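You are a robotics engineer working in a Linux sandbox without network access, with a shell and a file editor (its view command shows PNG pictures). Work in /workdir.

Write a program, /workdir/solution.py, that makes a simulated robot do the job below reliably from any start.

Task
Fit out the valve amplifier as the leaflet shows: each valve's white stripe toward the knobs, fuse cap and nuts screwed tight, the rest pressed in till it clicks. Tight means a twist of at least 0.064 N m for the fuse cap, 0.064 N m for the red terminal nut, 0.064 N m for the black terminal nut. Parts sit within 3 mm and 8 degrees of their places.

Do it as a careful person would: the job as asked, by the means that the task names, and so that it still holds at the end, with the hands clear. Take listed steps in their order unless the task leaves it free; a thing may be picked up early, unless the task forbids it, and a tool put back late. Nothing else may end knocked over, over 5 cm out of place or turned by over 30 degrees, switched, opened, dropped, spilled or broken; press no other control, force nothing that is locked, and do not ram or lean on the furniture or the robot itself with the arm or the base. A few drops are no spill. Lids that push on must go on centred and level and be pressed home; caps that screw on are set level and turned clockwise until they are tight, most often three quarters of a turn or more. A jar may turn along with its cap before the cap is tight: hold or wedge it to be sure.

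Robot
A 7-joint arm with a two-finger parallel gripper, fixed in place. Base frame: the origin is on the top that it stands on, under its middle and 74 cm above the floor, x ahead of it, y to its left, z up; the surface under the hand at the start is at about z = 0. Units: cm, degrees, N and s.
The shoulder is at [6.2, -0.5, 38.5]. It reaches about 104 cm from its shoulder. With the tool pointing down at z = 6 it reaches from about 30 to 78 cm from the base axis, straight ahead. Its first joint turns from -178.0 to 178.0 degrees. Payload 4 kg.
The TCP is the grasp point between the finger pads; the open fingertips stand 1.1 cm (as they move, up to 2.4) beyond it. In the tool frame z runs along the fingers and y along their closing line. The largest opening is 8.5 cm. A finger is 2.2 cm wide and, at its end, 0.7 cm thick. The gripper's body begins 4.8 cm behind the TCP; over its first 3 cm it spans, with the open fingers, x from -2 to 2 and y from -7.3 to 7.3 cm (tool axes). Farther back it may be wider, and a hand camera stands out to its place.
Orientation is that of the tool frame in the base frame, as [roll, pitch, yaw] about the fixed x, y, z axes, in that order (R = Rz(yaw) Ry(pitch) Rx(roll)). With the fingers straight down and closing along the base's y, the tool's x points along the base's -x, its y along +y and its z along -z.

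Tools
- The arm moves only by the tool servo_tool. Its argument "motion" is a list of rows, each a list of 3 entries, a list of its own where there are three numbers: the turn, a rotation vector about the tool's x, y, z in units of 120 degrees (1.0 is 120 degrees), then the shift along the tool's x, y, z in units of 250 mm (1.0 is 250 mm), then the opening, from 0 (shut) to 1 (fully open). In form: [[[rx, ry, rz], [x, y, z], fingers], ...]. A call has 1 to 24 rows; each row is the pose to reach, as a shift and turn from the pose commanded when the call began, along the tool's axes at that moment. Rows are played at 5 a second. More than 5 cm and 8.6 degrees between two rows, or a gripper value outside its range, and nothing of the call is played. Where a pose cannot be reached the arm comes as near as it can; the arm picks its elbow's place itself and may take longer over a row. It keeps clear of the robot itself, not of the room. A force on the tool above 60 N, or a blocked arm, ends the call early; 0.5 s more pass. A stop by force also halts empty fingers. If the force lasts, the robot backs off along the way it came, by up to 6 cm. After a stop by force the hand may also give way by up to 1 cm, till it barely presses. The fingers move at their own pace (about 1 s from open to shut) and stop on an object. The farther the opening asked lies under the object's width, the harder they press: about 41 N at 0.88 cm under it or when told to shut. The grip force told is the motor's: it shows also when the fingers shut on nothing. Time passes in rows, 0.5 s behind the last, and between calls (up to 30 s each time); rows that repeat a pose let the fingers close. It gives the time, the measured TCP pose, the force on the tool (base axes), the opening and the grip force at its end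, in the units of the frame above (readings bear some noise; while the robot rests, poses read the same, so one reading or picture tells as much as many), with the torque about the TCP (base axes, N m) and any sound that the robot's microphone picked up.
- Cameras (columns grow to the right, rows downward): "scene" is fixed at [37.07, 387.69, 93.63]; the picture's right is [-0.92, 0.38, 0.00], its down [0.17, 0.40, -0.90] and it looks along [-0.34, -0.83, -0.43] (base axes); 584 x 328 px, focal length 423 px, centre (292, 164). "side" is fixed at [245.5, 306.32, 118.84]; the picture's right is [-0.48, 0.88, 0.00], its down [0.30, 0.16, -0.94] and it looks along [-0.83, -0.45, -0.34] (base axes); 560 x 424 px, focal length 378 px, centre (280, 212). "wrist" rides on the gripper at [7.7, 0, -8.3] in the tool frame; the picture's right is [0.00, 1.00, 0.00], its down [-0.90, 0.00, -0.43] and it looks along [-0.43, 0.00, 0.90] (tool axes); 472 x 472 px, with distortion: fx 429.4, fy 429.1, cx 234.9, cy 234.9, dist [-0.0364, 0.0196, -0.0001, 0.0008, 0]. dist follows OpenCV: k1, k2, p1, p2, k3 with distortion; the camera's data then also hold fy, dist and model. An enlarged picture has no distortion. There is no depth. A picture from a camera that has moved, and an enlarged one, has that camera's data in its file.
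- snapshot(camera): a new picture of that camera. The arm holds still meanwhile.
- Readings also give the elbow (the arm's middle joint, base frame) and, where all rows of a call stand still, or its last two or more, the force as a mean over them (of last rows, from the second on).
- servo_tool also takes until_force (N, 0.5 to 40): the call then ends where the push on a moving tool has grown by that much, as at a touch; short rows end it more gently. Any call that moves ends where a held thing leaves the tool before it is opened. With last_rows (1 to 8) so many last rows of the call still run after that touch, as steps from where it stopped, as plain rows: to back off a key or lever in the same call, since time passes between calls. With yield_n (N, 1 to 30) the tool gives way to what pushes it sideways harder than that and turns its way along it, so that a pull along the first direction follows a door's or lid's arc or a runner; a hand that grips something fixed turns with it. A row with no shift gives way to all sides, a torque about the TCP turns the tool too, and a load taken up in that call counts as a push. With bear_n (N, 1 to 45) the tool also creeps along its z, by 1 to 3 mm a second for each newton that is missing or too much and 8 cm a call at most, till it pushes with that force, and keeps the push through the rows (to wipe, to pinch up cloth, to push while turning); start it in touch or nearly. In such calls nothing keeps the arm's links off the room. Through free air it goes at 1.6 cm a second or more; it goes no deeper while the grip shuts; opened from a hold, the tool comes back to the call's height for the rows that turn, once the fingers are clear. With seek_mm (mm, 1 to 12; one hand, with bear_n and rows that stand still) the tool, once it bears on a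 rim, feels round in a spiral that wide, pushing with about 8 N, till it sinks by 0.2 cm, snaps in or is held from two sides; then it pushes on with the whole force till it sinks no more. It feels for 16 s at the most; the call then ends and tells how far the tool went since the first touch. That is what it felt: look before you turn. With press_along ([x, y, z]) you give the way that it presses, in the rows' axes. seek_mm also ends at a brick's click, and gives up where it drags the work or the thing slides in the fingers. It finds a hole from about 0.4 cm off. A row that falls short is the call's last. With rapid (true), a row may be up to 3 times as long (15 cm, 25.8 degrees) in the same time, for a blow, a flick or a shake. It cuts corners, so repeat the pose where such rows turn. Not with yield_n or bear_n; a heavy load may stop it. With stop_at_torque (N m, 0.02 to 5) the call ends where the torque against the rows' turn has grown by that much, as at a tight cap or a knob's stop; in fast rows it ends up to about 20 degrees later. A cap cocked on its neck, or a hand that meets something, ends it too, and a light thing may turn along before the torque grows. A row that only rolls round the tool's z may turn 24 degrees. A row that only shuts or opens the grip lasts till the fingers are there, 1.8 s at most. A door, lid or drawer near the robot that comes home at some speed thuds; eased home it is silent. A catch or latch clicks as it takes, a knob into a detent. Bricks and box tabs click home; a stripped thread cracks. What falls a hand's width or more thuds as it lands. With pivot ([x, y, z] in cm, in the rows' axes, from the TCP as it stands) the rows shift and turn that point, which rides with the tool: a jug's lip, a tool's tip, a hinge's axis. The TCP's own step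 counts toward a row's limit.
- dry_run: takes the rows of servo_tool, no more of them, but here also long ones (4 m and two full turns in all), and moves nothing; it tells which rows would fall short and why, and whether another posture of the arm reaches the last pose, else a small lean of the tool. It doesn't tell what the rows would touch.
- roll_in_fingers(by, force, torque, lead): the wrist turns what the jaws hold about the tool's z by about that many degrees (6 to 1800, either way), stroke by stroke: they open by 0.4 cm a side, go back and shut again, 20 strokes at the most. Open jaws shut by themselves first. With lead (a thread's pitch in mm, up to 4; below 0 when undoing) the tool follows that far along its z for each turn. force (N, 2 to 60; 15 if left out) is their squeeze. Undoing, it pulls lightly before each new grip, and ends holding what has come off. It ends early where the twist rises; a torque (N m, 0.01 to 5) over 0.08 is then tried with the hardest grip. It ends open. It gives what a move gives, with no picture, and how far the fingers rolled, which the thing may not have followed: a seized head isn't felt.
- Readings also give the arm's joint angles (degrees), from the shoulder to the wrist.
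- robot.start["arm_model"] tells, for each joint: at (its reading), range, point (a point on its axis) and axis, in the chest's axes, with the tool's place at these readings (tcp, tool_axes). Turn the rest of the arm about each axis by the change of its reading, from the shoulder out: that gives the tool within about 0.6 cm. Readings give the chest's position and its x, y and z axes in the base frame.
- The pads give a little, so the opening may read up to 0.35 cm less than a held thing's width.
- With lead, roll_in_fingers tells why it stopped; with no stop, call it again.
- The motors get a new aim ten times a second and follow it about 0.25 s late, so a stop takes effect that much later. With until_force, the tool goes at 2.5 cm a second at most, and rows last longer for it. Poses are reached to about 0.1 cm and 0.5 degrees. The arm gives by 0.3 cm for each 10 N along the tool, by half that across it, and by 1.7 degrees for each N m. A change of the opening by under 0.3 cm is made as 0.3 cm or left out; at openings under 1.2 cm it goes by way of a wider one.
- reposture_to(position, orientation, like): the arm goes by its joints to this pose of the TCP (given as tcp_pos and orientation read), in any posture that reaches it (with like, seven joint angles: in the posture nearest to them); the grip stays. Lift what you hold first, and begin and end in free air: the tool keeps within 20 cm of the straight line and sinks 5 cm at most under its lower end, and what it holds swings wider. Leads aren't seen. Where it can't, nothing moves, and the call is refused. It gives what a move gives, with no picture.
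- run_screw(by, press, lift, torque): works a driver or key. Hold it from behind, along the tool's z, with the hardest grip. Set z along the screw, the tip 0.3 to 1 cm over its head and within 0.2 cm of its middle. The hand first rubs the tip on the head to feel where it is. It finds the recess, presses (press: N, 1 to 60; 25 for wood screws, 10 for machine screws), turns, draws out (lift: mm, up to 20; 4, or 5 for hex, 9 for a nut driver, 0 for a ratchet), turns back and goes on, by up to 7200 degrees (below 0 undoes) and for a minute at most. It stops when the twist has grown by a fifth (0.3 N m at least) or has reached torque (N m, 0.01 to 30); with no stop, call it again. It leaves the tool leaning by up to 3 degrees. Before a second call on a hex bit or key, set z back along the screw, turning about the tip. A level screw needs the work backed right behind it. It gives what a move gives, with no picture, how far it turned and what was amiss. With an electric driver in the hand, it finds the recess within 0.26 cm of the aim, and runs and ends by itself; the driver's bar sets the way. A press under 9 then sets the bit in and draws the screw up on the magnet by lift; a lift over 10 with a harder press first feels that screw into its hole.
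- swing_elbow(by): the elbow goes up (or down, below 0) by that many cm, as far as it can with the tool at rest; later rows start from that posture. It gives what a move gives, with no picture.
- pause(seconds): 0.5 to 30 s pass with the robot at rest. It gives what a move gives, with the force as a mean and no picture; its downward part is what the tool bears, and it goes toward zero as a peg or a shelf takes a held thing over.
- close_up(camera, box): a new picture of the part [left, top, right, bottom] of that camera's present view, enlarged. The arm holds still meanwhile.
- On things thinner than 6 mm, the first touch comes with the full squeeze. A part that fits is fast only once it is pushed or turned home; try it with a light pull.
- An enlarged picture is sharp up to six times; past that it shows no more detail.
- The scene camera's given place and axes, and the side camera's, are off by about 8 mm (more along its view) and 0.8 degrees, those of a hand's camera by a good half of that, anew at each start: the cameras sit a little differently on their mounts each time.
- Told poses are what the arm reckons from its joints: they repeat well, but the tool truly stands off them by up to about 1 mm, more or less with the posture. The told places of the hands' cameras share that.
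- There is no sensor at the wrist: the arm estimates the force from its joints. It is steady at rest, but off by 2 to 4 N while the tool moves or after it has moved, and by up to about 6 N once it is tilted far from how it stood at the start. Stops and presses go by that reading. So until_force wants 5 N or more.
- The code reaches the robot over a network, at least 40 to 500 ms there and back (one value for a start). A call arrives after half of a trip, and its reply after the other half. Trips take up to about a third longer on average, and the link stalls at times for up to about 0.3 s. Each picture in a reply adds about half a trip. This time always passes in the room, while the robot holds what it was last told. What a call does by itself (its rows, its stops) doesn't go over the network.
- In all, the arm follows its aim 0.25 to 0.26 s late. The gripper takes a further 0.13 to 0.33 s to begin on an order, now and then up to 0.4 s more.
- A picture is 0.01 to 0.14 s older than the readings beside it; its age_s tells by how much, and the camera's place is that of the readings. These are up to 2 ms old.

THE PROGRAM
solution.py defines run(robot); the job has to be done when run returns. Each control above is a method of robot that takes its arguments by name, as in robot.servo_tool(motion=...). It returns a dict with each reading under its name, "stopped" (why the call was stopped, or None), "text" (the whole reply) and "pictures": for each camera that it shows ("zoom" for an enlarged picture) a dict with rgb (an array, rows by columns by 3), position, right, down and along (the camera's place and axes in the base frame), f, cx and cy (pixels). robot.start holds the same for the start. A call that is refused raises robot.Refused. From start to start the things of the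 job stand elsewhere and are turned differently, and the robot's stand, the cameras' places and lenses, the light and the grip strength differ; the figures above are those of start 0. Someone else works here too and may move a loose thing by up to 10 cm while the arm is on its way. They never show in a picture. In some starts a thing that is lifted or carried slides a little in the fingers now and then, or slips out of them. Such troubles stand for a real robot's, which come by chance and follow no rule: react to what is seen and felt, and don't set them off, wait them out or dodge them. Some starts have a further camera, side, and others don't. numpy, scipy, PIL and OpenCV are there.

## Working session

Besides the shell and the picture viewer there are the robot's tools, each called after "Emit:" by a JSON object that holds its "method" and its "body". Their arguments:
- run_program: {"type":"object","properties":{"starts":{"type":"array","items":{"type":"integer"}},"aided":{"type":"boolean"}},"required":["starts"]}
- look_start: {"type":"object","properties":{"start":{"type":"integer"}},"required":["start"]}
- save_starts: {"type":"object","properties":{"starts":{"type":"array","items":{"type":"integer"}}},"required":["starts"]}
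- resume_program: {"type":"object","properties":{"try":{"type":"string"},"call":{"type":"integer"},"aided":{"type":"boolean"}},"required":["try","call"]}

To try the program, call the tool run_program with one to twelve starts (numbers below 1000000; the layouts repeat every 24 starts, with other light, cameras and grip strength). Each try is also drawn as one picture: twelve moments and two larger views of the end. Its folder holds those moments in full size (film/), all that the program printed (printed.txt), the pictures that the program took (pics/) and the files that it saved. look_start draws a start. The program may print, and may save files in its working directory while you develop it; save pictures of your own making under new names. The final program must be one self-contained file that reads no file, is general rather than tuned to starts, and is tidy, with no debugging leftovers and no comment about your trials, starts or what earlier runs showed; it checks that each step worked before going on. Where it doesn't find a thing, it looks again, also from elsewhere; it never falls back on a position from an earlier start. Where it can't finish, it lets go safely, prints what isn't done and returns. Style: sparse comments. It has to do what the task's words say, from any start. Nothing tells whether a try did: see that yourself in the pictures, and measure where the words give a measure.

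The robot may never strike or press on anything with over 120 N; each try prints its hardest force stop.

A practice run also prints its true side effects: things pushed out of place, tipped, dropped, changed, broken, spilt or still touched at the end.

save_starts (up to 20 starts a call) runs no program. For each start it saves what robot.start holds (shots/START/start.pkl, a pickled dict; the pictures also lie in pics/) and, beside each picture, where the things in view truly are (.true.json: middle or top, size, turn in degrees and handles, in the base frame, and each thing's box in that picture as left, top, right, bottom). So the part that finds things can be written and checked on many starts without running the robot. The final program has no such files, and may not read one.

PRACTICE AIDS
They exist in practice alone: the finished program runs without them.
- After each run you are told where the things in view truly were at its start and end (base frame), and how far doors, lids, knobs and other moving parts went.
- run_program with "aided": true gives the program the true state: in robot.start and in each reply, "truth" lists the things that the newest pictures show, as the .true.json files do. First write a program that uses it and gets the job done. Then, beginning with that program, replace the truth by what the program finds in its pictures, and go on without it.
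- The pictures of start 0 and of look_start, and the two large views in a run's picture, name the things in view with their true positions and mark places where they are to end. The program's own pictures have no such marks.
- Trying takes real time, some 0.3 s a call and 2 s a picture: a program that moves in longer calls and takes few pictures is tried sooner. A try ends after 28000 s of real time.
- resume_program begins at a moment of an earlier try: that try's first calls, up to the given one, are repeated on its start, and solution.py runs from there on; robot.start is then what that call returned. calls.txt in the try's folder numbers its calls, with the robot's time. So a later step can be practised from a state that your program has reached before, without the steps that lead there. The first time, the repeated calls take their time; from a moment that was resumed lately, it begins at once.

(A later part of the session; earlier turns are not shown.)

```bash
cd /workdir && cat src/30_view.py src/40_arm.py
```

```text
# ---------------------------------------------------------------- pictures

class View:
    """One undistorted picture of the wrist camera, with the arm's readings at that moment."""

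    def __init__(self, picture, drive):
        self.rgb, self.f, self.middle = picture["rgb"], picture["f"], np.array([picture["cx"], picture["cy"]])
        self.told, self.q, self.opening = drive.told, drive.q, drive.opening
        self.tool, self.pose = drive.tool, drive.tool @ drive.camera

    @property
    def eye(self):
        return self.pose[:3, 3]

    def blurred(self, sigma):
        return cv2.GaussianBlur(np.float32(self.rgb), (0, 0), sigma)

    @cached_property
    def soft(self):
        return np.sqrt(self.blurred(.7) + 8)

    def project(self, P, pose=None):
        L = apply(inv(self.pose if pose is None else pose), P)
        return L[..., :2] / np.maximum(L[..., 2:], .1) * self.f + self.middle

    def rays(self, uv):
        flat = (uv - self.middle) / self.f
        return np.concatenate([flat, np.ones_like(flat[..., :1])], -1) @ self.pose[:3, :3].T

    def onto(self, uv, z):
        d = self.rays(uv)
        return self.eye + d * ((z - self.eye[2]) / np.minimum(d[..., 2], -1e-3))[..., None]

    def holds(self, uv, margin=3):
        return ((uv > margin) & (uv < np.array(self.rgb.shape[1::-1]) - 1 - margin)).all(-1)

    def scale(self, P):
        return self.f / norm(P - self.eye)

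    def sample(self, image, uv):
        flat = uv.reshape(-1, 2).astype(np.float32)
        rows = np.resize(flat, (len(flat) // 512 + 1, 512, 2))
        got = cv2.remap(image, rows, None, cv2.INTER_LINEAR, borderMode=cv2.BORDER_REPLICATE)
        return got.reshape(-1, *image.shape[2:])[:len(flat)].reshape(uv.shape[:-1] + image.shape[2:])

    def hand(self):
        return Body(finger_solids(self.opening), self.tool)

    def shades(self):
        r, g, b = np.moveaxis(np.log(self.blurred(.8) + 6), -1, 0)
        return np.stack([g, r - g, g - b], -1)

    def weigh(self, wood):
        """Rates each pixel from -1 to 1 for each of the colours. On the bench, the wood nearby tells how much light falls there."""
        h, w = self.depth.shape
        height = self.eye[2] + self.depth * unit(self.rays(lattice(np.arange(w), np.arange(h))[..., :2]))[..., 2]
        on_deck, aloft = np.abs(height - DECK) < .15, (height > DECK - .15) & (height < 12)
        shades = self.shades() - wood
        plain = np.float32((norm(shades[..., 1:] / [.07, .1]) < 1) & ~aloft)
        small = cv2.resize(np.dstack([plain * shades[..., 0], plain + 1e-4]), None, fx=.125, fy=.125, interpolation=cv2.INTER_AREA)
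        small = cv2.GaussianBlur(small, (0, 0), 3 * self.f / self.eye[2] / 8)
        shades[..., 0] -= cv2.resize(small[..., 0] / small[..., 1], (w, h)) * ~aloft
        far = np.stack([np.min([(((shades - mean) / spread) ** 2).sum(-1) for mean, spread in np.float32(lights)], 0)
                        for lights in SHADES.values()], -1)
        rival = np.minimum(np.where(on_deck, far[..., -2], far[..., -1]), 12)[..., None]
        self.evidence = np.clip(np.dstack([rival - far[..., :-1], 12 - far[..., -1]]) / 8, -1, 1).astype(np.float16)
        # Before a wall, the leaflet or the robot, a colourless pixel proves nothing.
        before = ((self.depth < 999) & ~on_deck)[..., None] & COLOURLESS
        self.evidence[before] = np.minimum(self.evidence[before], 0)

    def silhouette(self, P, grow=0):
        mask = np.zeros(self.rgb.shape[:2], np.uint8)
        P = P[apply(inv(self.pose), P)[:, 2] > 1]
        if len(P) > 2:
            corners = cv2.convexHull(np.int32(self.project(P).round()))
            cv2.fillConvexPoly(mask, corners, 1)
            if grow:
                cv2.polylines(mask, [corners], True, 1, 2 * int(grow) + 1)
        return mask > 0

    def shut_out(self, bodies):
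        """Notes how far the hand and the bodies are behind each pixel."""
        h, w = self.rgb.shape[:2]
        rays = unit(self.rays(lattice(np.arange(1.5, w, 4), np.arange(1.5, h, 4))[..., :2]))
        coarse = np.full(rays.shape[:2], 999.)
        for body in bodies:
            back = inv(body.pose)
            for s in body.solids:
                if isinstance(s, Block):
                    coarse = np.minimum(coarse, s.hit(apply(back, self.eye), rays @ back[:3, :3].T))
        self.depth = cv2.resize(np.float32(coarse), (w, h), interpolation=cv2.INTER_NEAREST)
        for body in bodies:
            for s in body.solids:
                if isinstance(s, Round):
                    mask = self.silhouette(apply(body.pose, s.hull(1.5)), 1)
                    self.depth[mask] = np.minimum(self.depth[mask], norm(apply(body.pose, s.centre) - self.eye) - 1)
        for s in finger_solids(self.opening) + WRIST[:1]:
            self.depth[self.silhouette(apply(self.tool, s.hull(2)), self.f / 80)] = 0

    def read(self, P):
        """The row and column of each point, and whether it shows there."""
        uv = self.project(P)
        inside = self.holds(uv, 1)
        column, row = np.moveaxis(np.int32(uv * inside[..., None] + .5), -1, 0)
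        return row, column, inside & (self.depth[row, column] > norm(P - self.eye) - .4)

    def steps_across(self, uv, normal, reach):
        """Offsets and heights of the three sharpest colour steps along each normal."""
        t = np.arange(-np.ceil(reach) - 2, np.ceil(reach) + 2.1, .5)
        aside = normal[:, ::-1] * [-1, 1]
        line = uv[:, None] + t[:, None] * normal[:, None]
        colour = sum(self.sample(self.soft, line + k * aside[:, None]) for k in (-2, -1, 0, 1, 2)) / 5
        change = colour[:, 4:] - colour[:, :-4]
        g = norm(2 * change - change.mean(-1, keepdims=True))
        a, b, c = g[:, :-2], g[:, 1:-1], g[:, 2:]
        height = np.where((b > a) & (b >= c) & (b > .25), b, 0)
        place = t[3:-3] + .25 * (a - c) / np.minimum(a - 2 * b + c, -1e-6)
        best = np.argsort(-height, axis=1)[:, :3]
        return np.take_along_axis(place, best, 1), np.take_along_axis(height, best, 1)


def outline(view, solids, pose, others, step):
    """The visible edge points of the solids, in their own frame, with their places and normals in the picture."""
    eye = apply(inv(pose), view.eye)
    P, D = map(np.vstack, zip(*[s.edges(eye, step) for s in solids]))
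    W = apply(pose, P)
    uv = view.project(W)
    seen = view.holds(uv)
    if seen.any():
        seen[seen] = ~hidden(W[seen], view.eye, [Body(solids, pose), view.hand(), *others])
    along = unit(view.project(apply(pose, P + .01 * D)) - uv)
    return P[seen], uv[seen], along[seen, ::-1] * [1, -1]


def fit_edges(solids, pose, views, pivot, loose, reach, others=(), step=.2):
    """Moves pose till the solids' edges lie on edges in the views.

    loose tells how far it may shift along and turn about the axes of the frame pivot.
    Gives the pose and the share of the visible edge that was met.
    """
    x, loose = np.zeros(6), np.asarray(loose, float)
    own = inv(pivot) @ pose
    share = 0.
    for width in np.geomspace(reach, .06, 4):
        now, found = pivot @ twist(x) @ own, []
        for view in views:
            P, uv, normal = outline(view, solids, now, others, step)
            if len(P):
                px = view.scale(now[:3, 3])
                found.append((view, P, uv, normal, px, *view.steps_across(uv, normal, max(2, 1.5 * width * px))))
        if sum(len(f[1]) for f in found) < 8:
            return pose, 0.
        for tight in (1, .8, .65, .5):
            poses = pivot @ np.array([twist(x + d) for d in np.vstack([np.zeros(6), np.eye(6) * 1e-3])]) @ own
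            H, g, met = np.diag(1 / loose ** 2), -x / loose ** 2, []
            for view, P, uv, normal, px, place, height in found:
                moved = ((view.project(apply(poses, P)) - uv) * normal).sum(-1) / px
                miss = place / px - moved[0][:, None]
                sigma = max(width * tight, .6 / px)
                w = np.minimum(height, 2.5) * np.exp(-.5 * (miss / sigma) ** 2)
                w /= w.sum(1, keepdims=True) + .3
                J = (moved[1:] - moved[0]) * 1e3
                H += (J * w.sum(1)) @ J.T / (4 * sigma ** 2)
                g += J @ (w * miss).sum(1) / (4 * sigma ** 2)
                met.append(((np.abs(miss) < max(.05, 1 / px)) & (height > .4)).any(1))
            x = x + np.linalg.solve(H, g)
            share = np.hstack(met).mean()
    return pivot @ twist(x) @ own, share


# ---------------------------------------------------------------- the arm

def raised(T, height):
    return frame(np.multiply.outer(height, EZ)) @ T


def between(A, B, steps):
    """Poses in even steps from A (left out) to B, along a straight line."""
    D = inv(A) @ B
    way = np.r_[D[:3, 3], rotvec(D[:3, :3])]
    return [A @ twist(way * k / steps) for k in range(1, steps + 1)]


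class Arm:
    def __init__(self, start):
        model = start["arm_model"]
        chest = frame(start["chest position"], np.array(start["chest axes"]).T)
        self.zero, (self.low, self.high) = np.array(model["at"]), np.array(model["range"]).T
        self.points, self.axes = apply(chest, model["point"]), unit(model["axis"] @ chest[:3, :3].T)
        self.tool = chest @ frame(model["tcp"], Rotation.from_matrix(np.array(model["tool_axes"]).T).as_matrix())
        self.shoulder = np.array([*self.points[0, :2], self.points[1, 2]])
        self.lengths = norm(np.diff([*self.points[1::2], self.tool[:3, 3]], axis=0))

    def forward(self, q):
        """The tool's pose, and a point and the direction of each joint's axis."""
        R, t, points, axes = np.tile(np.eye(3), (len(q), 1, 1)), 0, [], []
        for point, axis, change in zip(self.points, self.axes, (q - self.zero).T):
            points.append(R @ point + t)
            axes.append(R @ axis)
            R = R @ rot(axis, change)
            t = points[-1] - R @ point
        return frame(t, R) @ self.tool, np.stack(points, 1), np.stack(axes, 1)

    def corrected(self, told, q, offsets):
        """Where the tool truly is, if the joints stand off their readings by offsets."""
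        return self.forward(q + offsets)[0] @ inv(self.forward(q)[0]) @ told

    def follow(self, q, T):
        """The postures that reach T from q with the least change, and whether they are within the limits."""
        for last in (False, False, False, True):
            now, points, axes = self.forward(q)
            D = T[..., :3, :3] @ np.swapaxes(now[:, :3, :3], 1, 2)
            miss = np.hstack([(T[..., :3, 3] - now[:, :3, 3]) / 30, (D - np.swapaxes(D, 1, 2))[:, [2, 0, 1], [1, 2, 0]] / 2])
            if last:
                return q, (norm(miss) < .005) & (self.slack(q) > 0)
            J = np.concatenate([np.cross(axes, now[:, None, :3, 3] - points) / 30, axes], 2)
            q = q + np.degrees(J @ np.linalg.solve(np.swapaxes(J, 1, 2) @ J + 5e-4 * np.eye(6), miss[..., None]))[..., 0]

    def slack(self, q):
        return (np.minimum(q - self.low, self.high - q) - [8, 4, 8, 2, 8, 4, 8]).min(-1)

    def postures(self, T):
        """Postures for the tool poses T, with the index of the pose that each one reaches."""
        upper, fore, hand = self.lengths
        k, swivel = (a.ravel() for a in np.meshgrid(np.arange(len(T)), np.radians(np.arange(-60, 61, 15))))
        wrist = T[k, :3, 3] - hand * T[k, :3, 2] - self.shoulder
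        c = np.clip((upper ** 2 + norm(wrist) ** 2 - fore ** 2) / (2 * upper * norm(wrist)), -1, 1)[:, None]
        out = unit(wrist)
        up = unit(EZ - out * out[:, 2:])
        a = c * out + np.sqrt(1 - c * c) * (np.cos(swivel)[:, None] * up + np.sin(swivel)[:, None] * np.cross(up, out))
        q1, q2 = heading(a), angle(a, EZ)
        M = rot(EZ, q1) @ rot(EY, q2)
        b = np.einsum("nji,nj->ni", M, wrist - upper * a)
        q3, q4 = -heading(b), angle(b, EZ)
        N = np.swapaxes(M @ rot(EZ, -q3) @ rot(EY, q4), 1, 2) @ T[k, :3, :3] @ np.diag([-1, -1, 1])
        q = np.stack([q1, q2, q3, q4, -heading(N[:, :, 2]), angle(N[:, :, 2], EZ), -heading(N[:, 2] * [-1, 1, 1])], 1)
        q = np.vstack([q, q * [1, -1, 1, 1, 1, 1, 1] + [180, 0, 180, 0, 0, 0, 0]])
        q = wrap(np.vstack([q, q * [1, 1, 1, 1, 1, -1, 1] + [0, 0, 0, 0, 180, 0, 180]]))
        keep = (self.slack(q) > -2) & np.tile(np.abs(c[:, 0]) < 1, 4)
        k = np.tile(k, 4)[keep]
        q, good = self.follow(q[keep], T[k])
        return k[good], q[good]

    def strain(self, q):
        """Grows with an elbow that is low or behind the mast, with joints near their limits, and with a straight wrist."""
        _, points, _ = self.forward(q)
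        out = unit(points[:, 5] - self.shoulder)
        elbow = points[:, 3] - self.shoulder
        swivel = angle(elbow - out * (elbow * out).sum(1)[:, None], EZ - out * out[:, 2:])
        behind = (q[:, 0] > 105) | (q[:, 1] < -10)
        return (swivel / 45) ** 2 + 3 * behind + pinch(self.slack(q), 12) + 2.5 * pinch(np.abs(q[:, 5]), 25)

    def balls(self, q):
        """Balls that hold the links."""
        _, points, axes = self.forward(q)
        elbow, wrist = points[:, 3], points[:, 5]
        middles = [elbow + t * (end - elbow) for end, ts in ((wrist, (.2, .4, .6, .8)), (self.shoulder, (.2, .38, .56))) for t in ts]
        middles += [points[:, j] + side * 3.2 * axes[:, j] for j in (3, 5) for side in (-1, 1)]
        return np.stack(middles, 1), np.array([6.] * 7 + [7.] * 2 + [6.] * 2)


class Driver:
    """Moves the robot about the world without touching it."""

    def __init__(self, robot, world):
        self.robot, self.world, self.arm = robot, world, Arm(robot.start)
        self.mount, self.offsets, self.dice, self.whim = np.zeros(6), np.zeros(7), np.random.default_rng(0), 0
        self.note(robot.start)
        self.asked, self.held, self.heard = self.opening, None, ""
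        picture = robot.start["pictures"]["wrist"]
        axes = Rotation.from_matrix(np.array([picture["right"], picture["down"], picture["along"]]).T).as_matrix()
        self.camera = self.told_camera = inv(self.told) @ frame(picture["position"], axes)
        self.first = View(picture, self)

    def note(self, reply):
        self.told = frame(reply["tcp_pos"], Rotation.from_euler("xyz", reply["orientation"], degrees=True).as_matrix())
        self.q, self.opening = np.array(reply["joint angles"], float), reply["opening"]
        self.tool, self.force = self.arm.corrected(self.told, self.q[None], self.offsets)[0], np.array(reply["contact_force"])

    def adjust(self, mount, offsets, views):
        self.mount, self.offsets, self.camera = mount, offsets, self.told_camera @ twist(mount)
        for moment in (self, *views):
            moment.tool = self.arm.corrected(moment.told, moment.q[None], offsets)[0]
        for view in views:
            view.pose = view.tool @ self.camera

    def call(self, control, **arguments):
        try:
            return getattr(self.robot, control)(**arguments)
        except self.robot.Refused as refusal:
            raise Blocked(str(refusal)) from None

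    def check(self, reply, feeling=False):
        before = self.tool
        self.note(reply)
        sounds = str(reply.get("heard") or "")
        self.heard += sounds
        if "pop" in sounds and (pressed := [p for p in self.world.parts if p.fast and not p.kind.thread and p.kind is not FUSE]):
            near = apply(np.array([before, *between(before, self.tool, 8)]), self.load()[0])
            min(pressed, key=lambda p: p.distance(near, 40).min()).fast = False
        if self.held and (self.opening < self.asked + .25 < self.held.width or "left the tool" in str(reply["stopped"])):
            lost, self.held = self.held, None
            if lost.seat:
                self.world.parts.append(lost)
            else:
                self.world.tumble(lost.kind)
                self.world.fallen = lost.kind, self.tool[:3, 3] * [1, 1, 0]
            raise Trouble(f"the {lost.kind.name} slipped out")
        if "pop" in sounds:
            raise Trouble("a part came loose")
        if reply["stopped"] and not feeling and not any(word in reply["stopped"] for word in ("asked", "left the tool")):
            raise Trouble(reply["stopped"])
        return bool(reply["stopped"])

    def motion(self, poses, opening):
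        return [[(rotvec(D[:3, :3]) / 120).tolist(), (D[:3, 3] / 25).tolist(), float(np.clip(opening / OPEN, 0, 1))]
                for D in inv(self.tool) @ np.array(poses)]

    def allows(self, poses, opening):
        return "every row is in reach" in self.call("dry_run", motion=self.motion(poses, opening))["text"]

    def rows(self, poses, **options):
        """Plays poses as steps from the measured pose. Tells whether a stop that was asked for ended the call."""
        return self.check(self.call("servo_tool", motion=self.motion(poses, self.asked), **options), "seek_mm" in options)

    def line(self, T, step=3.5, **options):
        D = inv(self.tool) @ T
        count = int(max(norm(D[:3, 3]) / step, norm(rotvec(D[:3, :3])) / 7)) + 1
        return self.rows(between(self.tool, T, min(count, 23)) + [T], **options)

    def settle(self, T):
        for _ in range(3):
            self.line(T)
            D = inv(self.tool) @ T
            if norm(D[:3, 3]) < .05 and norm(rotvec(D[:3, :3])) < .3:
                return

    def grip(self, opening):
        self.asked = opening
        self.rows([self.tool] * 2)

    def gape(self, opening):
        """Sets the empty fingers: higher up if they could touch something here, and not at all if that is no help."""
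        shapes = [hand_balls(width) for width in spaced(self.opening, opening, 1).round(1)]

        def roomy(height):
            return all(self.world.room(apply(raised(self.tool, height), P), margins) > .4 for P, margins in shapes)

        if opening != self.asked:
            self.rise(self.lowest() + next(filter(roomy, range(0, 19, 3)), 0) - .5)
            if roomy(0):
                self.grip(opening)

    def lowest(self):
        return apply(self.tool, self.load()[0])[:, 2].min()

    def load(self):
        """Points on the hand and on what it holds, and the room that they need."""
        P, margins = hand_balls(round(self.opening, 1))
        held = apply(self.held.grasp, self.held.kind.hull) if self.held else P[:0]
        return np.vstack([P, held]), np.r_[margins, np.full(len(held), .3)]

    def arm_room(self, q):
        """The spare room round the links, up to 4 cm, in each of the postures."""
        middles, radii = self.arm.balls(q)
        return self.world.room(middles, radii + 2) + 2

    def room(self, q):
        """The spare room round the hand and what it holds, or half of that round the links, in each of the postures."""
        P, margins = self.load()
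        return np.minimum(self.arm_room(q) / 2, self.world.room(apply(self.arm.forward(q)[0], P), margins))

    def rise(self, clear):
        """Goes straight up, as far as the arm can, till all that is on the hand is above the height clear."""
        q, height = self.q[None], 0
        for step in np.arange(1, clear - self.lowest() + 1):
            q, good = self.arm.follow(q, raised(self.tool, step))
            if step > 2 and not (good[0] and self.arm_room(q)[0] > -.5):
                break
            height = step
        if height:
            self.line(raised(self.tool, height))

    def routes(self, goal, free, rounds):
        """Ways to goal as lists of postures: straight, then over the top, then along two trees grown at random."""
        yield [self.q, goal]
        ends = np.array([self.q, goal])
        for height in (5, 10, 18):
            high, good = self.arm.follow(ends, raised(self.arm.forward(ends)[0], height / 2))
            high, good = self.arm.follow(high, raised(self.arm.forward(ends)[0], height))
            yield from ([self.q, *high[k], goal] for k in ([0], [1], [0, 1]) if good[k].all())
        trees = [[self.q]], [[goal]]
        for n in range(rounds):
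            near, far = trees[n % 2], trees[1 - n % 2]
            if n < 300 or n % 4 < 2:
                path = near[self.dice.integers(len(near))]
                step = path[-1] + self.dice.normal(0, self.dice.uniform(4, 25), 7) + unit(far[0][0] - path[-1]) * 15
            else:
                lure = self.dice.uniform(self.arm.low, self.arm.high)
                path = min(near, key=lambda p: norm(p[-1] - lure))
                step = path[-1] + unit(lure - path[-1]) * 40
            if self.arm.slack(step) > 0 and free(path[-1], step):
                near.append(path + [step])
                other = min(far, key=lambda p: norm(p[-1] - step))
                if free(step, other[-1]):
                    yield (near[-1] + other[::-1])[::1 - n % 2 * 2]

    def route(self, goal, rounds=300):
        ends = np.array([self.q, goal])
        tight, heights = self.room(ends) - .3, self.arm.forward(ends)[0][:, 2, 3]
        floor, ceiling = min(20, *heights) - 1.5, max(55, *heights) + 12
        if tight[1] < -.8:
            return None

        def free(a, b):
            q = spaced(a, b, 2.)
            need, z = np.minimum(1.5, (tight + .03 * norm(q[:, None] - ends)).min(1)), self.arm.forward(q)[0][:, 2, 3]
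            return floor < z.min() and z.max() < ceiling and all(
                (self.room(q[k::4]) > need[k::4]).all() for k in range(min(4, len(q))))

        for path in self.routes(goal, free, rounds):
            if all(map(free, path, path[1:])):
                for k in range(len(path) - 2, 0, -1):
                    if len(path) > 4 and free(path[k - 1], path[k + 1]):
                        del path[k]
                return path[1:]

    def swing(self, goal):
        """Goes straight in joint space, in pieces that bend little. A short piece that is refused is played as rows."""
        stops, refusals = [goal], 0
        for _ in range(80):
            T = self.arm.forward(np.linspace(self.q, stops[-1], 15))[0]
            P, far = T[:, :3, 3], np.abs(stops[-1] - self.q).max()
            even = norm(P - np.linspace(P[0], P[-1], 15)).max() < 12 and P[:, 2].min() > min(P[0, 2], P[-1, 2]) - 3
            if far < .5 or even and self.reposture(T[-1], stops[-1]):
                stops.pop()
            elif far > 15:
                stops.append((self.q + stops[-1]) / 2)
            elif (refusals := refusals + 1) < 5 and self.allows(T[1:], self.asked):
                self.rows(T[1:])
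                stops.pop()
            else:
                break
            if not stops:
                return
        raise Blocked("the robot is in its own way")

    def glide(self, goal):
        """Goes the way of a swing, but gently, in rows. The elbow strays meanwhile, so short swings bring it back."""
        path = spaced(self.q, goal, .5)
        T = self.arm.forward(path)[0]
        D = inv(T[:-1]) @ T[1:]
        pace = np.maximum(np.maximum(norm(D[:, :3, 3]) / 2, norm(rotvec(D[:, :3, :3])) / 6), .5 / 7).cumsum()
        path = np.vstack([path[np.searchsorted(pace, np.arange(1, pace.max(initial=0)))], goal])
        while len(path):
            q, poses = self.q[None], []
            for stop, T in zip(path, self.arm.forward(path[:24])[0]):
                q, good = self.arm.follow(q, T)
                middles, radii = self.arm.balls(q)
                if not good[0] or np.abs(q - stop).max() > 6 or (self.world.walls.distance(middles, 20) - radii).min() < 1 + len(poses) / 2:
                    break
                poses.append(T)
            if poses:
                self.rows(self.tool @ inv(self.arm.forward(self.q[None])[0]) @ poses)
            done = max(len(poses), min(3, len(path)))
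            self.swing(path[done - 1])
            path = path[done:]

    def reposture(self, T, q):
        try:
            reply = self.call("reposture_to", position=T[:3, 3].tolist(), orientation=euler(T[:3, :3]), like=q.tolist())
        except Blocked:
            return False
        return not self.check(reply)

    def travel(self, goals):
        """Goes to the first of the postures that can be reached and gives its index."""
        for rounds, (k, goal) in [*product([300], enumerate(goals[:6])), *product([1500], enumerate(goals[:2]))]:
            with suppress(Blocked):
                if stops := self.route(goal, rounds):
                    for stop in stops:
                        (self.glide if self.held else self.swing)(stop)
                    return k
        raise Blocked("no free way there")

    def effort(self, q):
        return self.arm.strain(q) + np.abs(q - self.q) @ [1, 1, 1, 1, .5, .7, .4] / 150

    def picture(self, point=None, span=None):
        """A picture of the whole view, or enlarged to span cm round point."""
        size = np.array(self.first.rgb.shape[1::-1])
        half, middle = size / 2, size / 2
        if point is not None:
            pose = self.tool @ self.camera
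            half = np.clip(span / 2 * self.first.f / norm(point - pose[:3, 3]), size / 10, half)
            middle = np.clip(self.first.project(point, pose), half, size - half)
        reply = self.call("close_up", camera="wrist", box=[*(middle - half).tolist(), *(middle + half).tolist()])
        return View(reply["pictures"]["zoom"], self)

    def aim(self, point, distance, ways, costs=0., rolled=False):
        """Puts the camera at that distance from point, in one of the ways (unit vectors), and gives the way taken."""
        if not self.held:
            self.gape(OPEN)
        right = unit(np.cross(ways, [1, .01, .01]))
        axes = np.stack([right, np.cross(right, ways), -ways], -1)
        eyes = frame(point + distance * ways, axes)[:, None] @ turn(EZ, np.arange(0, 360, 30))
        tools = eyes.reshape(-1, 4, 4) @ inv(self.camera)
        P, margins = self.load()
        roomy = np.nonzero(self.world.room(apply(tools, P[::9]), margins[::9]) > 1)[0]
        k, q = self.arm.postures(tools[roomy])
        k = roomy[k]
        cost = self.effort(q) + 3 * rolled * (angle(tools[k, :3, 1], self.tool[:3, 1]) < 70)
        k //= 12
        patch = np.vstack([point, point + circle(2, 0, 4)])
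        others = [b for b in self.world.bodies() if not isinstance(b, Part) or b.distance(point[None])[0] > .3]
        blind = np.array([hidden(patch, point + distance * way, others) @ [20, 4, 4, 4, 4] for way in ways])
        order = np.argsort(cost + (costs + blind)[k])
        batches = (batch[self.room(q[batch]) > 1] for batch in np.array_split(order, len(order) // 24 + 1) if len(batch))
        for free in islice(filter(len, batches), 3):
            with suppress(Blocked):
                return ways[k[free[self.travel(q[free])]]]
        raise Trouble("no place to look from")
```

```bash
cd /workdir && cat src/50_world.py src/60_find.py
```

```text
# ---------------------------------------------------------------- the bench

CELL = .4


class Clutter:
    """Low things on the bench that are no parts, as a map of cells."""
    HEIGHT = 1.7

    def __init__(self, cells):
        self.cells, self.taken = cells, np.zeros(cells.shape[:2], bool)
        self.origin, self.axes = cells[0, 0], np.array([cells[1, 0], cells[0, 1]]) - cells[0, 0]
        self.mark(self.taken, self.taken)

    def mark(self, where, taken):
        self.taken = cv2.morphologyEx(np.uint8(np.where(where, taken, self.taken)), cv2.MORPH_OPEN, np.ones((2, 2))) > 0
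        self.gap = np.minimum(distance_transform_edt(~self.taken) - distance_transform_edt(self.taken), 40) * CELL - CELL / 2

    def distance(self, P):
        at = (P - self.origin) @ self.axes.T / CELL ** 2
        aside = map_coordinates(self.gap, np.moveaxis(at, -1, 0), order=1, mode="nearest")
        above = P[..., 2] - self.HEIGHT
        return np.minimum(np.maximum(aside, above), 0) + np.hypot(np.maximum(aside, 0), np.maximum(above, 0))


class World:
    """What is known to stand on the bench. Till the amplifier is found, all of it counts as tall.

    tumbled holds the kinds of part that may lie any way up, fallen the kind and place of one not yet found again.
    vain lists where a grip has failed, and bare tells the cells on which no other things lay at first.
    """

    def __init__(self):
        self.amp = self.leaflet = self.holder = self.clutter = self.wood = self.cells = self.bench = self.open_bench = None
        self.walls, self.parts, self.explored = Body([Block((14, -100, 0), (100, 100, 24))]), [], False
        self.tumbled, self.fallen, self.vain, self.bare = set(), None, [], True

    def furnish(self, amp):
        self.amp, self.leaflet = Body(CHASSIS, amp), Body(LEAFLET, amp @ frame((0, 27.35, 0)))
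        self.fence(42, 37)

    def fence(self, right, back):
        """The walls, and the end of the bench where other work lies."""
        amp = self.amp.pose
        self.walls = Body([Block((right, -150, 0), (right + 20, 150, 200)), Block((-150, back, 0), (150, back + 20, 200)),
                           Block((-150, -50, 0), (-62, back, 28))], amp)
        self.cells = apply(amp, lattice(np.arange(-58, 50, CELL), np.arange(-40, 45, CELL))) * [1, 1, 0]
        self.bench = self.fixed(self.cells + .3 * EZ) > .3
        self.open_bench = self.bench & (overhang(self.cells) < 1)
        self.clutter = Clutter(self.cells)

    def bodies(self, loose=True):
        fixed = [b for b in (STAND, self.walls, self.amp, self.leaflet, self.holder) if b]
        return fixed + [p for p in self.parts if loose or p.seat]

    def distance(self, P, reach, skip=None, floor=True):
        d = np.minimum(P[..., 2] - (0 if self.explored else 11) if floor else np.full(P.shape[:-1], np.inf), reach)
        low, high = np.array([(P[..., k].min(initial=999), P[..., k].max(initial=-999)) for k in range(3)]).T
        for body in self.bodies():
            middle = apply(body.pose, body.centre)
            if body is not skip and norm(np.clip(middle, low, high) - middle) < norm(body.extent) + reach:
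                d = np.minimum(d, body.distance(P, reach))
        return d

    def fixed(self, P):
        return np.min([b.distance(P) for b in self.bodies(loose=False) if b is not self.holder], 0)

    def levels(self, P):
        """The height of the top that a thing would rest on at each of the places."""
        z = np.zeros(P.shape[:-1])
        for body in filter(None, (self.holder, self.amp, *(p for p in self.parts if p.seat))):
            for s in body.solids:
                if s.extent[0] > 1.7 and s.colour != "glass":
                    top = body.pose[2, 3] + s.centre[2] + s.extent[2]
                    z = np.maximum(z, top * (Body([s], body.pose).distance(P * [1, 1, 0] + EZ * (top - .3), .1) < 0))
        return z

    def loose_kinds(self):
        return Counter(kind for kind, _ in STEPS) - Counter(p.kind for p in self.parts if p.seat)

    def tumble(self, kind):
        self.tumbled |= {kind, LOOKALIKES.get(kind, kind)}

    def room(self, P, margins, skip=None):
        return (self.distance(P, np.max(margins) + 2, skip) - margins).min(-1)

    def at(self, x, y, z=0.):
        return apply(self.amp.pose, (x, y, z))


def slanted(slant, headings):
    """Unit vectors that lean from straight up toward the headings."""
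    return np.atleast_2d(rot(EZ, headings) @ rot(EY, slant) @ EZ)


def from_above(slant=15):
    ways = np.vstack([EZ, slanted(slant, np.arange(0, 360, 60)), slanted(2 * slant, np.arange(0, 360, 45))])
    return ways, angle(ways, EZ) / 12


def spot_amplifier(view):
    """The likeliest poses of the amplifier, by the pattern of light and dark on its top."""
    P = lattice(np.arange(-19, 19.1, .5), np.arange(-12, 12.1, .5), DECK - .1)
    pattern = np.full(P.shape[:2], .4, np.float32)
    for solid, shade in zip(CHASSIS, [.65] + [.3] * 2 + [.85] * 5 + [.45] * 2 + [.15]):
        pattern[solid.distance(P + .15 * EZ * (solid is not CHASSIS[0])) < 0] = shade
    pattern = cv2.GaussianBlur(pattern, (0, 0), 1)
    P = lattice(np.arange(-50, 50, .5), np.arange(-50, 50, .5), 6.5)
    blue, middle, found = view.blurred(2)[..., 2], view.onto(view.middle, 0), []
    for yaw in range(0, 360, 3):
        T = frame(middle, rot(EZ, yaw))
        uv = view.project(apply(T, P))
        flat = np.where(view.holds(uv), view.sample(blue, uv), np.median(blue))
        match = cv2.matchTemplate(flat + np.float32(np.indices(flat.shape).sum(0) % 2 * 6), pattern, cv2.TM_CCOEFF_NORMED)
        _, best, _, (x, y) = cv2.minMaxLoc(match)
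        found.append((best, T @ frame(P[y + 24, x + 38] * [1, 1, 0])))
    return [T for _, T in sorted(found, key=lambda f: -f[0])[:4]]


def socket_marks(view, amp, reach):
    """The middles of the free sockets, in the amplifier's frame and as their holes show in the picture."""
    marks = []
    for holes in HOLES.reshape(-1, 4, 3):
        P = apply(amp, holes)
        uv, px = view.project(P), view.scale(P[0])
        if view.holds(uv, (reach + .5) * px).all() and not hidden(P, view.eye, [view.hand()]).any():
            grey = np.log(np.float32(view.rgb).mean(-1) + 10)
            dark = cv2.GaussianBlur(grey, (0, 0), .4 * px) - cv2.GaussianBlur(grey, (0, 0), .13 * px)
            shift = np.zeros(2)
            for span in (reach * px, .1 * px):
                shifts = shift + lattice(*[np.linspace(-span, span, 31)] * 2)[..., :2].reshape(-1, 2)
                depth = view.sample(dark, uv + shifts[:, None])
                best = (depth.mean(1) + depth.min(1)).argmax() if span > .1 * px else depth.mean(1).argmax()
                shift = shifts[best]
            if depth[best].min() > .08:
                marks.append((holes.mean(0), view.project(P.mean(0)) + shift))
    return marks


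def find_amplifier(drive):
    """Its pose, and the view that shows it."""
    for x, y in ((33, 3), (45, 22), (40, -15), (55, 0), (22, 32)):
        drive.aim(np.array([x, y, 6.]), 55, *from_above())
        view = drive.picture()
        for pose in spot_amplifier(view):
            pose, share = fit_edges(CHASSIS, pose, [view], pose, [2, 2, .01, .01, .01, 4], 1.2, step=.4)
            if share > .4 and len(socket_marks(view, pose, .4)) >= 2:
                return pose, view
    raise Trouble("the amplifier isn't in sight")


def fit_mount(drive, views, reach):
    """Fits the camera's mount, the joints' zeros and the amplifier's pose to the sockets. Tells how many views show any."""
    amp = drive.world.amp
    shots = [(view, *map(np.array, zip(*marks))) for view in views if (marks := socket_marks(view, amp.pose, reach))]
    if not shots:
        return 0
    told, q = np.array([view.told for view, _, _ in shots]), np.array([view.q for view, _, _ in shots])

    def posed(x):
        return amp.pose @ twist([*x[13:16], 0, 0, x[16]])

    def misses(x):
        out = [x[:6] / [.4, .4, .7, .5, .5, .5], x[6:13] / .07, x[13:] / 2, [posed(x)[2, 3] / .04]]
        for (view, P, uv), eye in zip(shots, drive.arm.corrected(told, q, x[6:13]) @ drive.told_camera @ twist(x[:6])):
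            W = apply(posed(x), P)
            miss = (view.project(W, eye) - uv) / view.scale(W[0])
            out += [(miss - miss.mean(0)).ravel() / .015, miss.mean(0) / .025]
        return np.hstack(out)

    x = least_squares(misses, np.r_[drive.mount, drive.offsets, np.zeros(4)], loss="soft_l1", f_scale=2).x
    amp.pose = posed(x)
    drive.adjust(x[:6], x[6:13], views)
    return len(shots)


def calibrate(drive, views):
    for x, distance, slant, way in ((0, 30, 0, 0), (-3, 28, 30, 200), (0, 22, 20, 70), (6, 20, 8, 180),
                                    (-3, 18, 5, 0), (-5, 21, 25, 250), (-7, 19, 25, 180)):
        fit_mount(drive, views, 1.5 if len(views) < 4 else .6)
        ways = slanted(slant, way + heading(drive.world.amp.pose[:3, 0]) + np.array([0, 30, -30, 60, -60]))
        with suppress(Trouble):
            drive.aim(drive.world.at(x, -.4, 7), distance, ways, np.arange(5) * .2, rolled=True)
            views.append(drive.picture())
    if fit_mount(drive, views, .6) < 4:
        raise Trouble("the sockets aren't in sight")


def pictures_of(drive, places, ways, costs):
    """Pictures of places, each given by its x and y in the amplifier's frame and the distance to look from."""
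    views = []
    for *place, distance in places:
        with suppress(Trouble):
            drive.aim(drive.world.at(*place + drive.dice.uniform(-4, 4, 2) * drive.world.explored, 2), distance, ways, costs)
            views.append(drive.picture())
    return views


def survey(drive):
    """Pictures of the whole bench: from above, and aslant, which shows upright parts best. No two rounds are alike."""
    views = pictures_of(drive, [(4, 12, 40), (28, 22, 38), (32, 4, 34), (31, -17, 34), (12, -9, 34), (-8, -18, 36), (-27, -23, 38),
                                (-46, -16, 38), (-27, -2, 36), (-49, 4, 36), (-45, 23, 38), (-26, 23, 38), (-12, 13, 30)], *from_above())
    ways = slanted(45, np.arange(0, 360, 30))
    costs = angle(ways, -drive.world.amp.pose[:3, 1]) / 60
    return views + pictures_of(drive, [(-34, 12, 42), (-38, 0, 38), (-28, -16, 40), (30, 18, 40), (28, -6, 38)], ways, costs)
# ---------------------------------------------------------------- finding the parts

def wood_shade(views, world):
    P = apply(world.amp.pose, lattice(np.arange(-50, 40.), np.arange(-30, 34.)).reshape(-1, 3))
    seen = []
    for view in views:
        view.shut_out(world.bodies())
        row, column, shows = view.read(P)
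        seen.append(view.shades()[row[shows], column[shows]])
    return np.median(np.vstack(seen), 0)


def rating(views, P):
    """The evidence for each colour at the points, as a mean over the views that show them, and how many do."""
    total, count = np.zeros(P.shape[:-1] + (len(COLOURS),)), np.zeros(P.shape[:-1])
    for view in views:
        row, column, shows = view.read(P)
        total[shows] += view.evidence[row[shows], column[shows]]
        count += shows
    return total / np.maximum(count, 1)[..., None], count


def likeness(skin, poses, views):
    """How well the colours of a skin show at each of the poses, from -1 to 1."""
    total, weight = np.zeros(len(poses)), np.full(len(poses), skin.weights.sum() / 30)
    middles = apply(poses, skin.middle)
    for view in views:
        near = view.holds(view.project(middles), -2 * view.scale(middles)[:, None])
        if near.any():
            W = apply(poses[near], skin.points)
            N, back = skin.normals @ np.swapaxes(poses[near, :3, :3], 1, 2), unit(view.eye - W)
            facing = (N * back).sum(-1)
            row, column, shows = view.read(W)
            w = skin.weights * np.maximum(facing - .3, 0) * shows
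            if skin.shiny:
                w *= np.where(2 * facing * N[..., 2] < back[..., 2], .03, 1)
            total[near] += (w * view.evidence[row, column, skin.paint]).sum(1)
            weight[near] += w.sum(1)
    return total / weight


def climb(skin, pose, views, step, swing):
    """Shifts and turns pose on the bench till the skin shows best; swing is degrees for each cm of step."""
    moves = np.array([twist([x, y, 0, 0, 0, 0]) for x in (0, -1, 1) for y in (0, -1, 1)])
    while step > .1:
        pivot = frame(apply(pose, skin.middle))
        spins = turn(EZ, step * swing * np.array([0, -1, 1] if swing else [0]))
        tries = (pivot @ frame(step * moves[:, None, :3, 3]) @ spins @ inv(pivot) @ pose).reshape(-1, 4, 4)
        scores = likeness(skin, tries, views)
        best = scores.argmax()
        if scores[best] < scores[0] + .003:
            step /= 2
        pose = tries[best]
    return pose, scores[best]


def candidates(kind, tilt, cells, views, world):
    """Likely poses of a part that stands (tilt 0 or 180) or lies (90) on one of the cells."""
    rest = kind.rest(tilt)
    colours = [kind.solids[0].colour] if tilt == 90 else kind.colours
    keys = [EZ * apply(rest, kind.solids[0].centre if tilt == 90 else EZ * kind.height * (.15 if tilt else .85))[2]]
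    keys += list(circle(.8 * kind.radius, kind.height, 3)) if kind is SHIELD and tilt != 90 else []
    cells = cells[::2, ::2] if kind.radius > 1.4 else cells
    cells = cells[np.max([rating(views, cells + key)[0][..., [COLOURS.index(c) for c in colours]] for key in keys], (0, -1)) > .1]
    spins = np.arange(0, 360, 20) if tilt == 90 else np.arange(0, 1 if kind.round else 90, 15)
    poses = (frame(cells)[:, None] @ turn(EZ, spins) @ rest).reshape(-1, 4, 4)
    if len(poses):
        core = apply(poses, np.outer([.2, .5, .8], EZ * kind.height))
        poses = poses[world.fixed(core).min(1) > min(.3 * kind.radius, .12 * kind.height)]
    scores = np.hstack([likeness(kind.skin, some, views) for some in np.array_split(poses, len(poses) // 1500 + 1)])
    found = []
    while len(found) < 6 and len(poses) and scores.max() > -.1:
        pose = poses[scores.argmax()]
        found.append(Part(kind, *climb(kind.skin, pose, views, .5, 12 * (len(spins) > 1))))
        scores[norm(apply(poses, kind.solids[0].centre) - apply(pose, kind.solids[0].centre)) < 1.6 * kind.radius] = -1
    return [p for p in found if world.fixed(apply(p.pose, kind.hull)).min() > -.8]


def explain(views, body, colours=True):
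    """The pixels that a body covers are no longer evidence for those colours."""
    for view in views:
        for s in body.solids:
            mask = view.silhouette(apply(body.pose, s.hull(.8)), .12 * view.scale(body.pose[:3, 3]))
            view.evidence[mask] = np.where(colours, -.01, view.evidence[mask])


def detect(views, floor, seen, world, known):
    """The parts on the points of floor that are seen. The one that explains the most goes first and hides its pixels from the rest."""
    def judge(part):
        part.score = likeness(part.kind.skin, part.pose[None], views)[0] + .2 * (part in known) + .2 * part.checked

    def places(kind):
        usual = () if kind is FUSE else (0, 90) if kind.round and kind.height > 4 else (0,)
        where = seen & (world.bench if kind in world.tumbled else world.open_bench)
        bench, bare = (np.where((where & free)[..., None], world.cells, -1000) for free in (True, world.bare))
        if kind not in world.tumbled:
            return product(usual, [bench])
        tops = np.where(seen[..., None] & (floor[..., 2:] > 0), floor, -1000)
        tilts = (90,) if kind is FUSE else (0, 90) if kind.keyed else (0, 90, 180) if kind.round else (0,)
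        return [(tilt, cells) for tilt in tilts for cells in (bench if tilt in usual else bare, tops)]

    def lacking(part):
        return sum(p.kind is part.kind for p in world.parts + parts) < sum(kind is part.kind for kind, _ in STEPS)

    parts, found = [], []
    for tall in (True, False):
        found += [part for kind in world.loose_kinds() if (kind.height > 4) == tall
                  for tilt, cells in places(kind) for part in candidates(kind, tilt, cells, views, world)]
        found += [p for p in known if (p.kind.height > 4) == tall]
        for p in found:
            judge(p)
        while likely := [p for p in found if p.score > .3 and (lacking(p) or not tall)]:
            best = max(likely, key=lambda p: p.score * p.kind.skin.area ** .25 * (1 if lacking(p) else .6))
            parts.append(best)
            explain(views, best)
            found = [p for p in found if p is not best and best.distance(apply(p.pose, p.kind.hull)).min() > -.5]
            for p in found:
                if norm(p.middle - best.middle) < 20:
                    judge(p)
    return parts


def find_fixtures(world, views):
    """Places the walls, the leaflet and the valve holder, which stand round the amplifier."""
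    amp = world.amp.pose
    ends = []
    for strip in (lattice(np.arange(-15, 30.), np.arange(30, 70, .25))[..., [1, 0, 2]],
                  lattice(np.arange(-50, -25.), np.arange(25, 65, .25))):
        rates, count = rating(views, apply(amp, strip))
        wooden = np.where(count > 0, rates[..., -1], -.2).mean(1)
        ends.append(strip[np.cumsum(wooden).argmax(), 0])
    world.fence(ends[0][0] + .4, ends[1][1] + .4)
    pose = world.leaflet.pose
    tries = [fit_edges(LEAFLET[:1], pose @ frame((x, y, 0)), views, pose, [1.5, 1.5, .01, .01, .01, 3], .8, step=.7)
             for x in (0, -2, 2) for y in (0, -1.5)]
    world.leaflet.pose = max(tries, key=lambda t: t[1])[0]


def expect_fuse(world):
    """The fuse is too thin to be found upright from afar, so its pit in the holder is always worth a close look."""
    if world.holder and not any(p.kind is FUSE and (p.seat or not p.lying) for p in world.parts):
        world.parts.append(Part(FUSE, world.holder.pose @ frame(FUSE_PIT), 1))


def find_holder(world, views):
    """Finds the holder by its pits, which are dark spots in wood."""
    dark, count = np.zeros((2, *world.open_bench.shape))
    for view in views:
        grey, px = view.shades()[..., 0], view.f / view.eye[2]
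        row, column, shows = view.read(world.cells + 1.6 * EZ)
        dark += shows * (cv2.GaussianBlur(grey, (0, 0), 1.5 * px) - cv2.GaussianBlur(grey, (0, 0), .4 * px))[row, column]
        count += shows
    wooden = cv2.blur(np.float32(rating(views, world.cells + 1.6 * EZ)[0][..., -1] > 0), (11, 11))
    dark = np.sqrt(np.maximum(dark, 0) / np.maximum(count, 1)) * world.open_bench * (wooden > .5)
    best = 0, None
    for yaw in range(-60, 61, 3):
        shifts = np.int32((PITS @ rot(EZ, yaw).T / CELL).round())
        score = sum(np.roll(dark, (-y, -x), (0, 1)) for x, y, _ in shifts)
        if score.max() > best[0]:
            best = score.max(), frame(world.cells.reshape(-1, 3)[score.argmax()], world.amp.pose[:3, :3] @ rot(EZ, yaw))
    if best[0] > 1.2:
        pose, share = fit_edges(HOLDER, best[1], views, best[1], [.6, .6, .003, .01, .01, 3], .6, world.parts, .4)
        if share > .25:
            world.holder = Body(HOLDER, pose)
            expect_fuse(world)


def rate(world, views):
    for view in views:
        view.shut_out([body for body in world.bodies(loose=False) if body is not world.holder])
        view.weigh(world.wood)
    explain(views, Body(CHASSIS[1:3] + CHASSIS[10:], world.amp.pose))
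    explain(views, Body(CHASSIS[3:10], world.amp.pose), COLOURLESS)
    if world.holder:
        explain(views, Body(HOLDER[1:], world.holder.pose))


def rescan(world, views, middle, radius):
    """Brings the loose parts and the clutter round middle up to date."""
    rate(world, views)
    known = [p for p in world.parts if not p.seat and (p.kind is not FUSE or p.lying) and norm((p.middle - middle)[:2]) < radius
             and rating(views, p.middle[None] + EZ * p.kind.radius)[1][0]]
    world.parts = [p for p in world.parts if p not in known]
    for part in world.parts:
        explain(views, part)
    floor = world.cells + world.levels(world.cells)[..., None] * EZ
    seen = (rating(views, floor + EZ)[1] > 0) & (norm(world.cells - middle * [1, 1, 0]) < radius + 5)
    found = detect(views, floor, seen, world, known)
    world.parts += [f for f in found if all(p.distance(f.middle[None])[0] > .3 for p in world.parts)]
    world.clutter.mark(seen & world.open_bench, rating(views, world.cells + .8 * EZ)[0][..., -1] < -.3)
```

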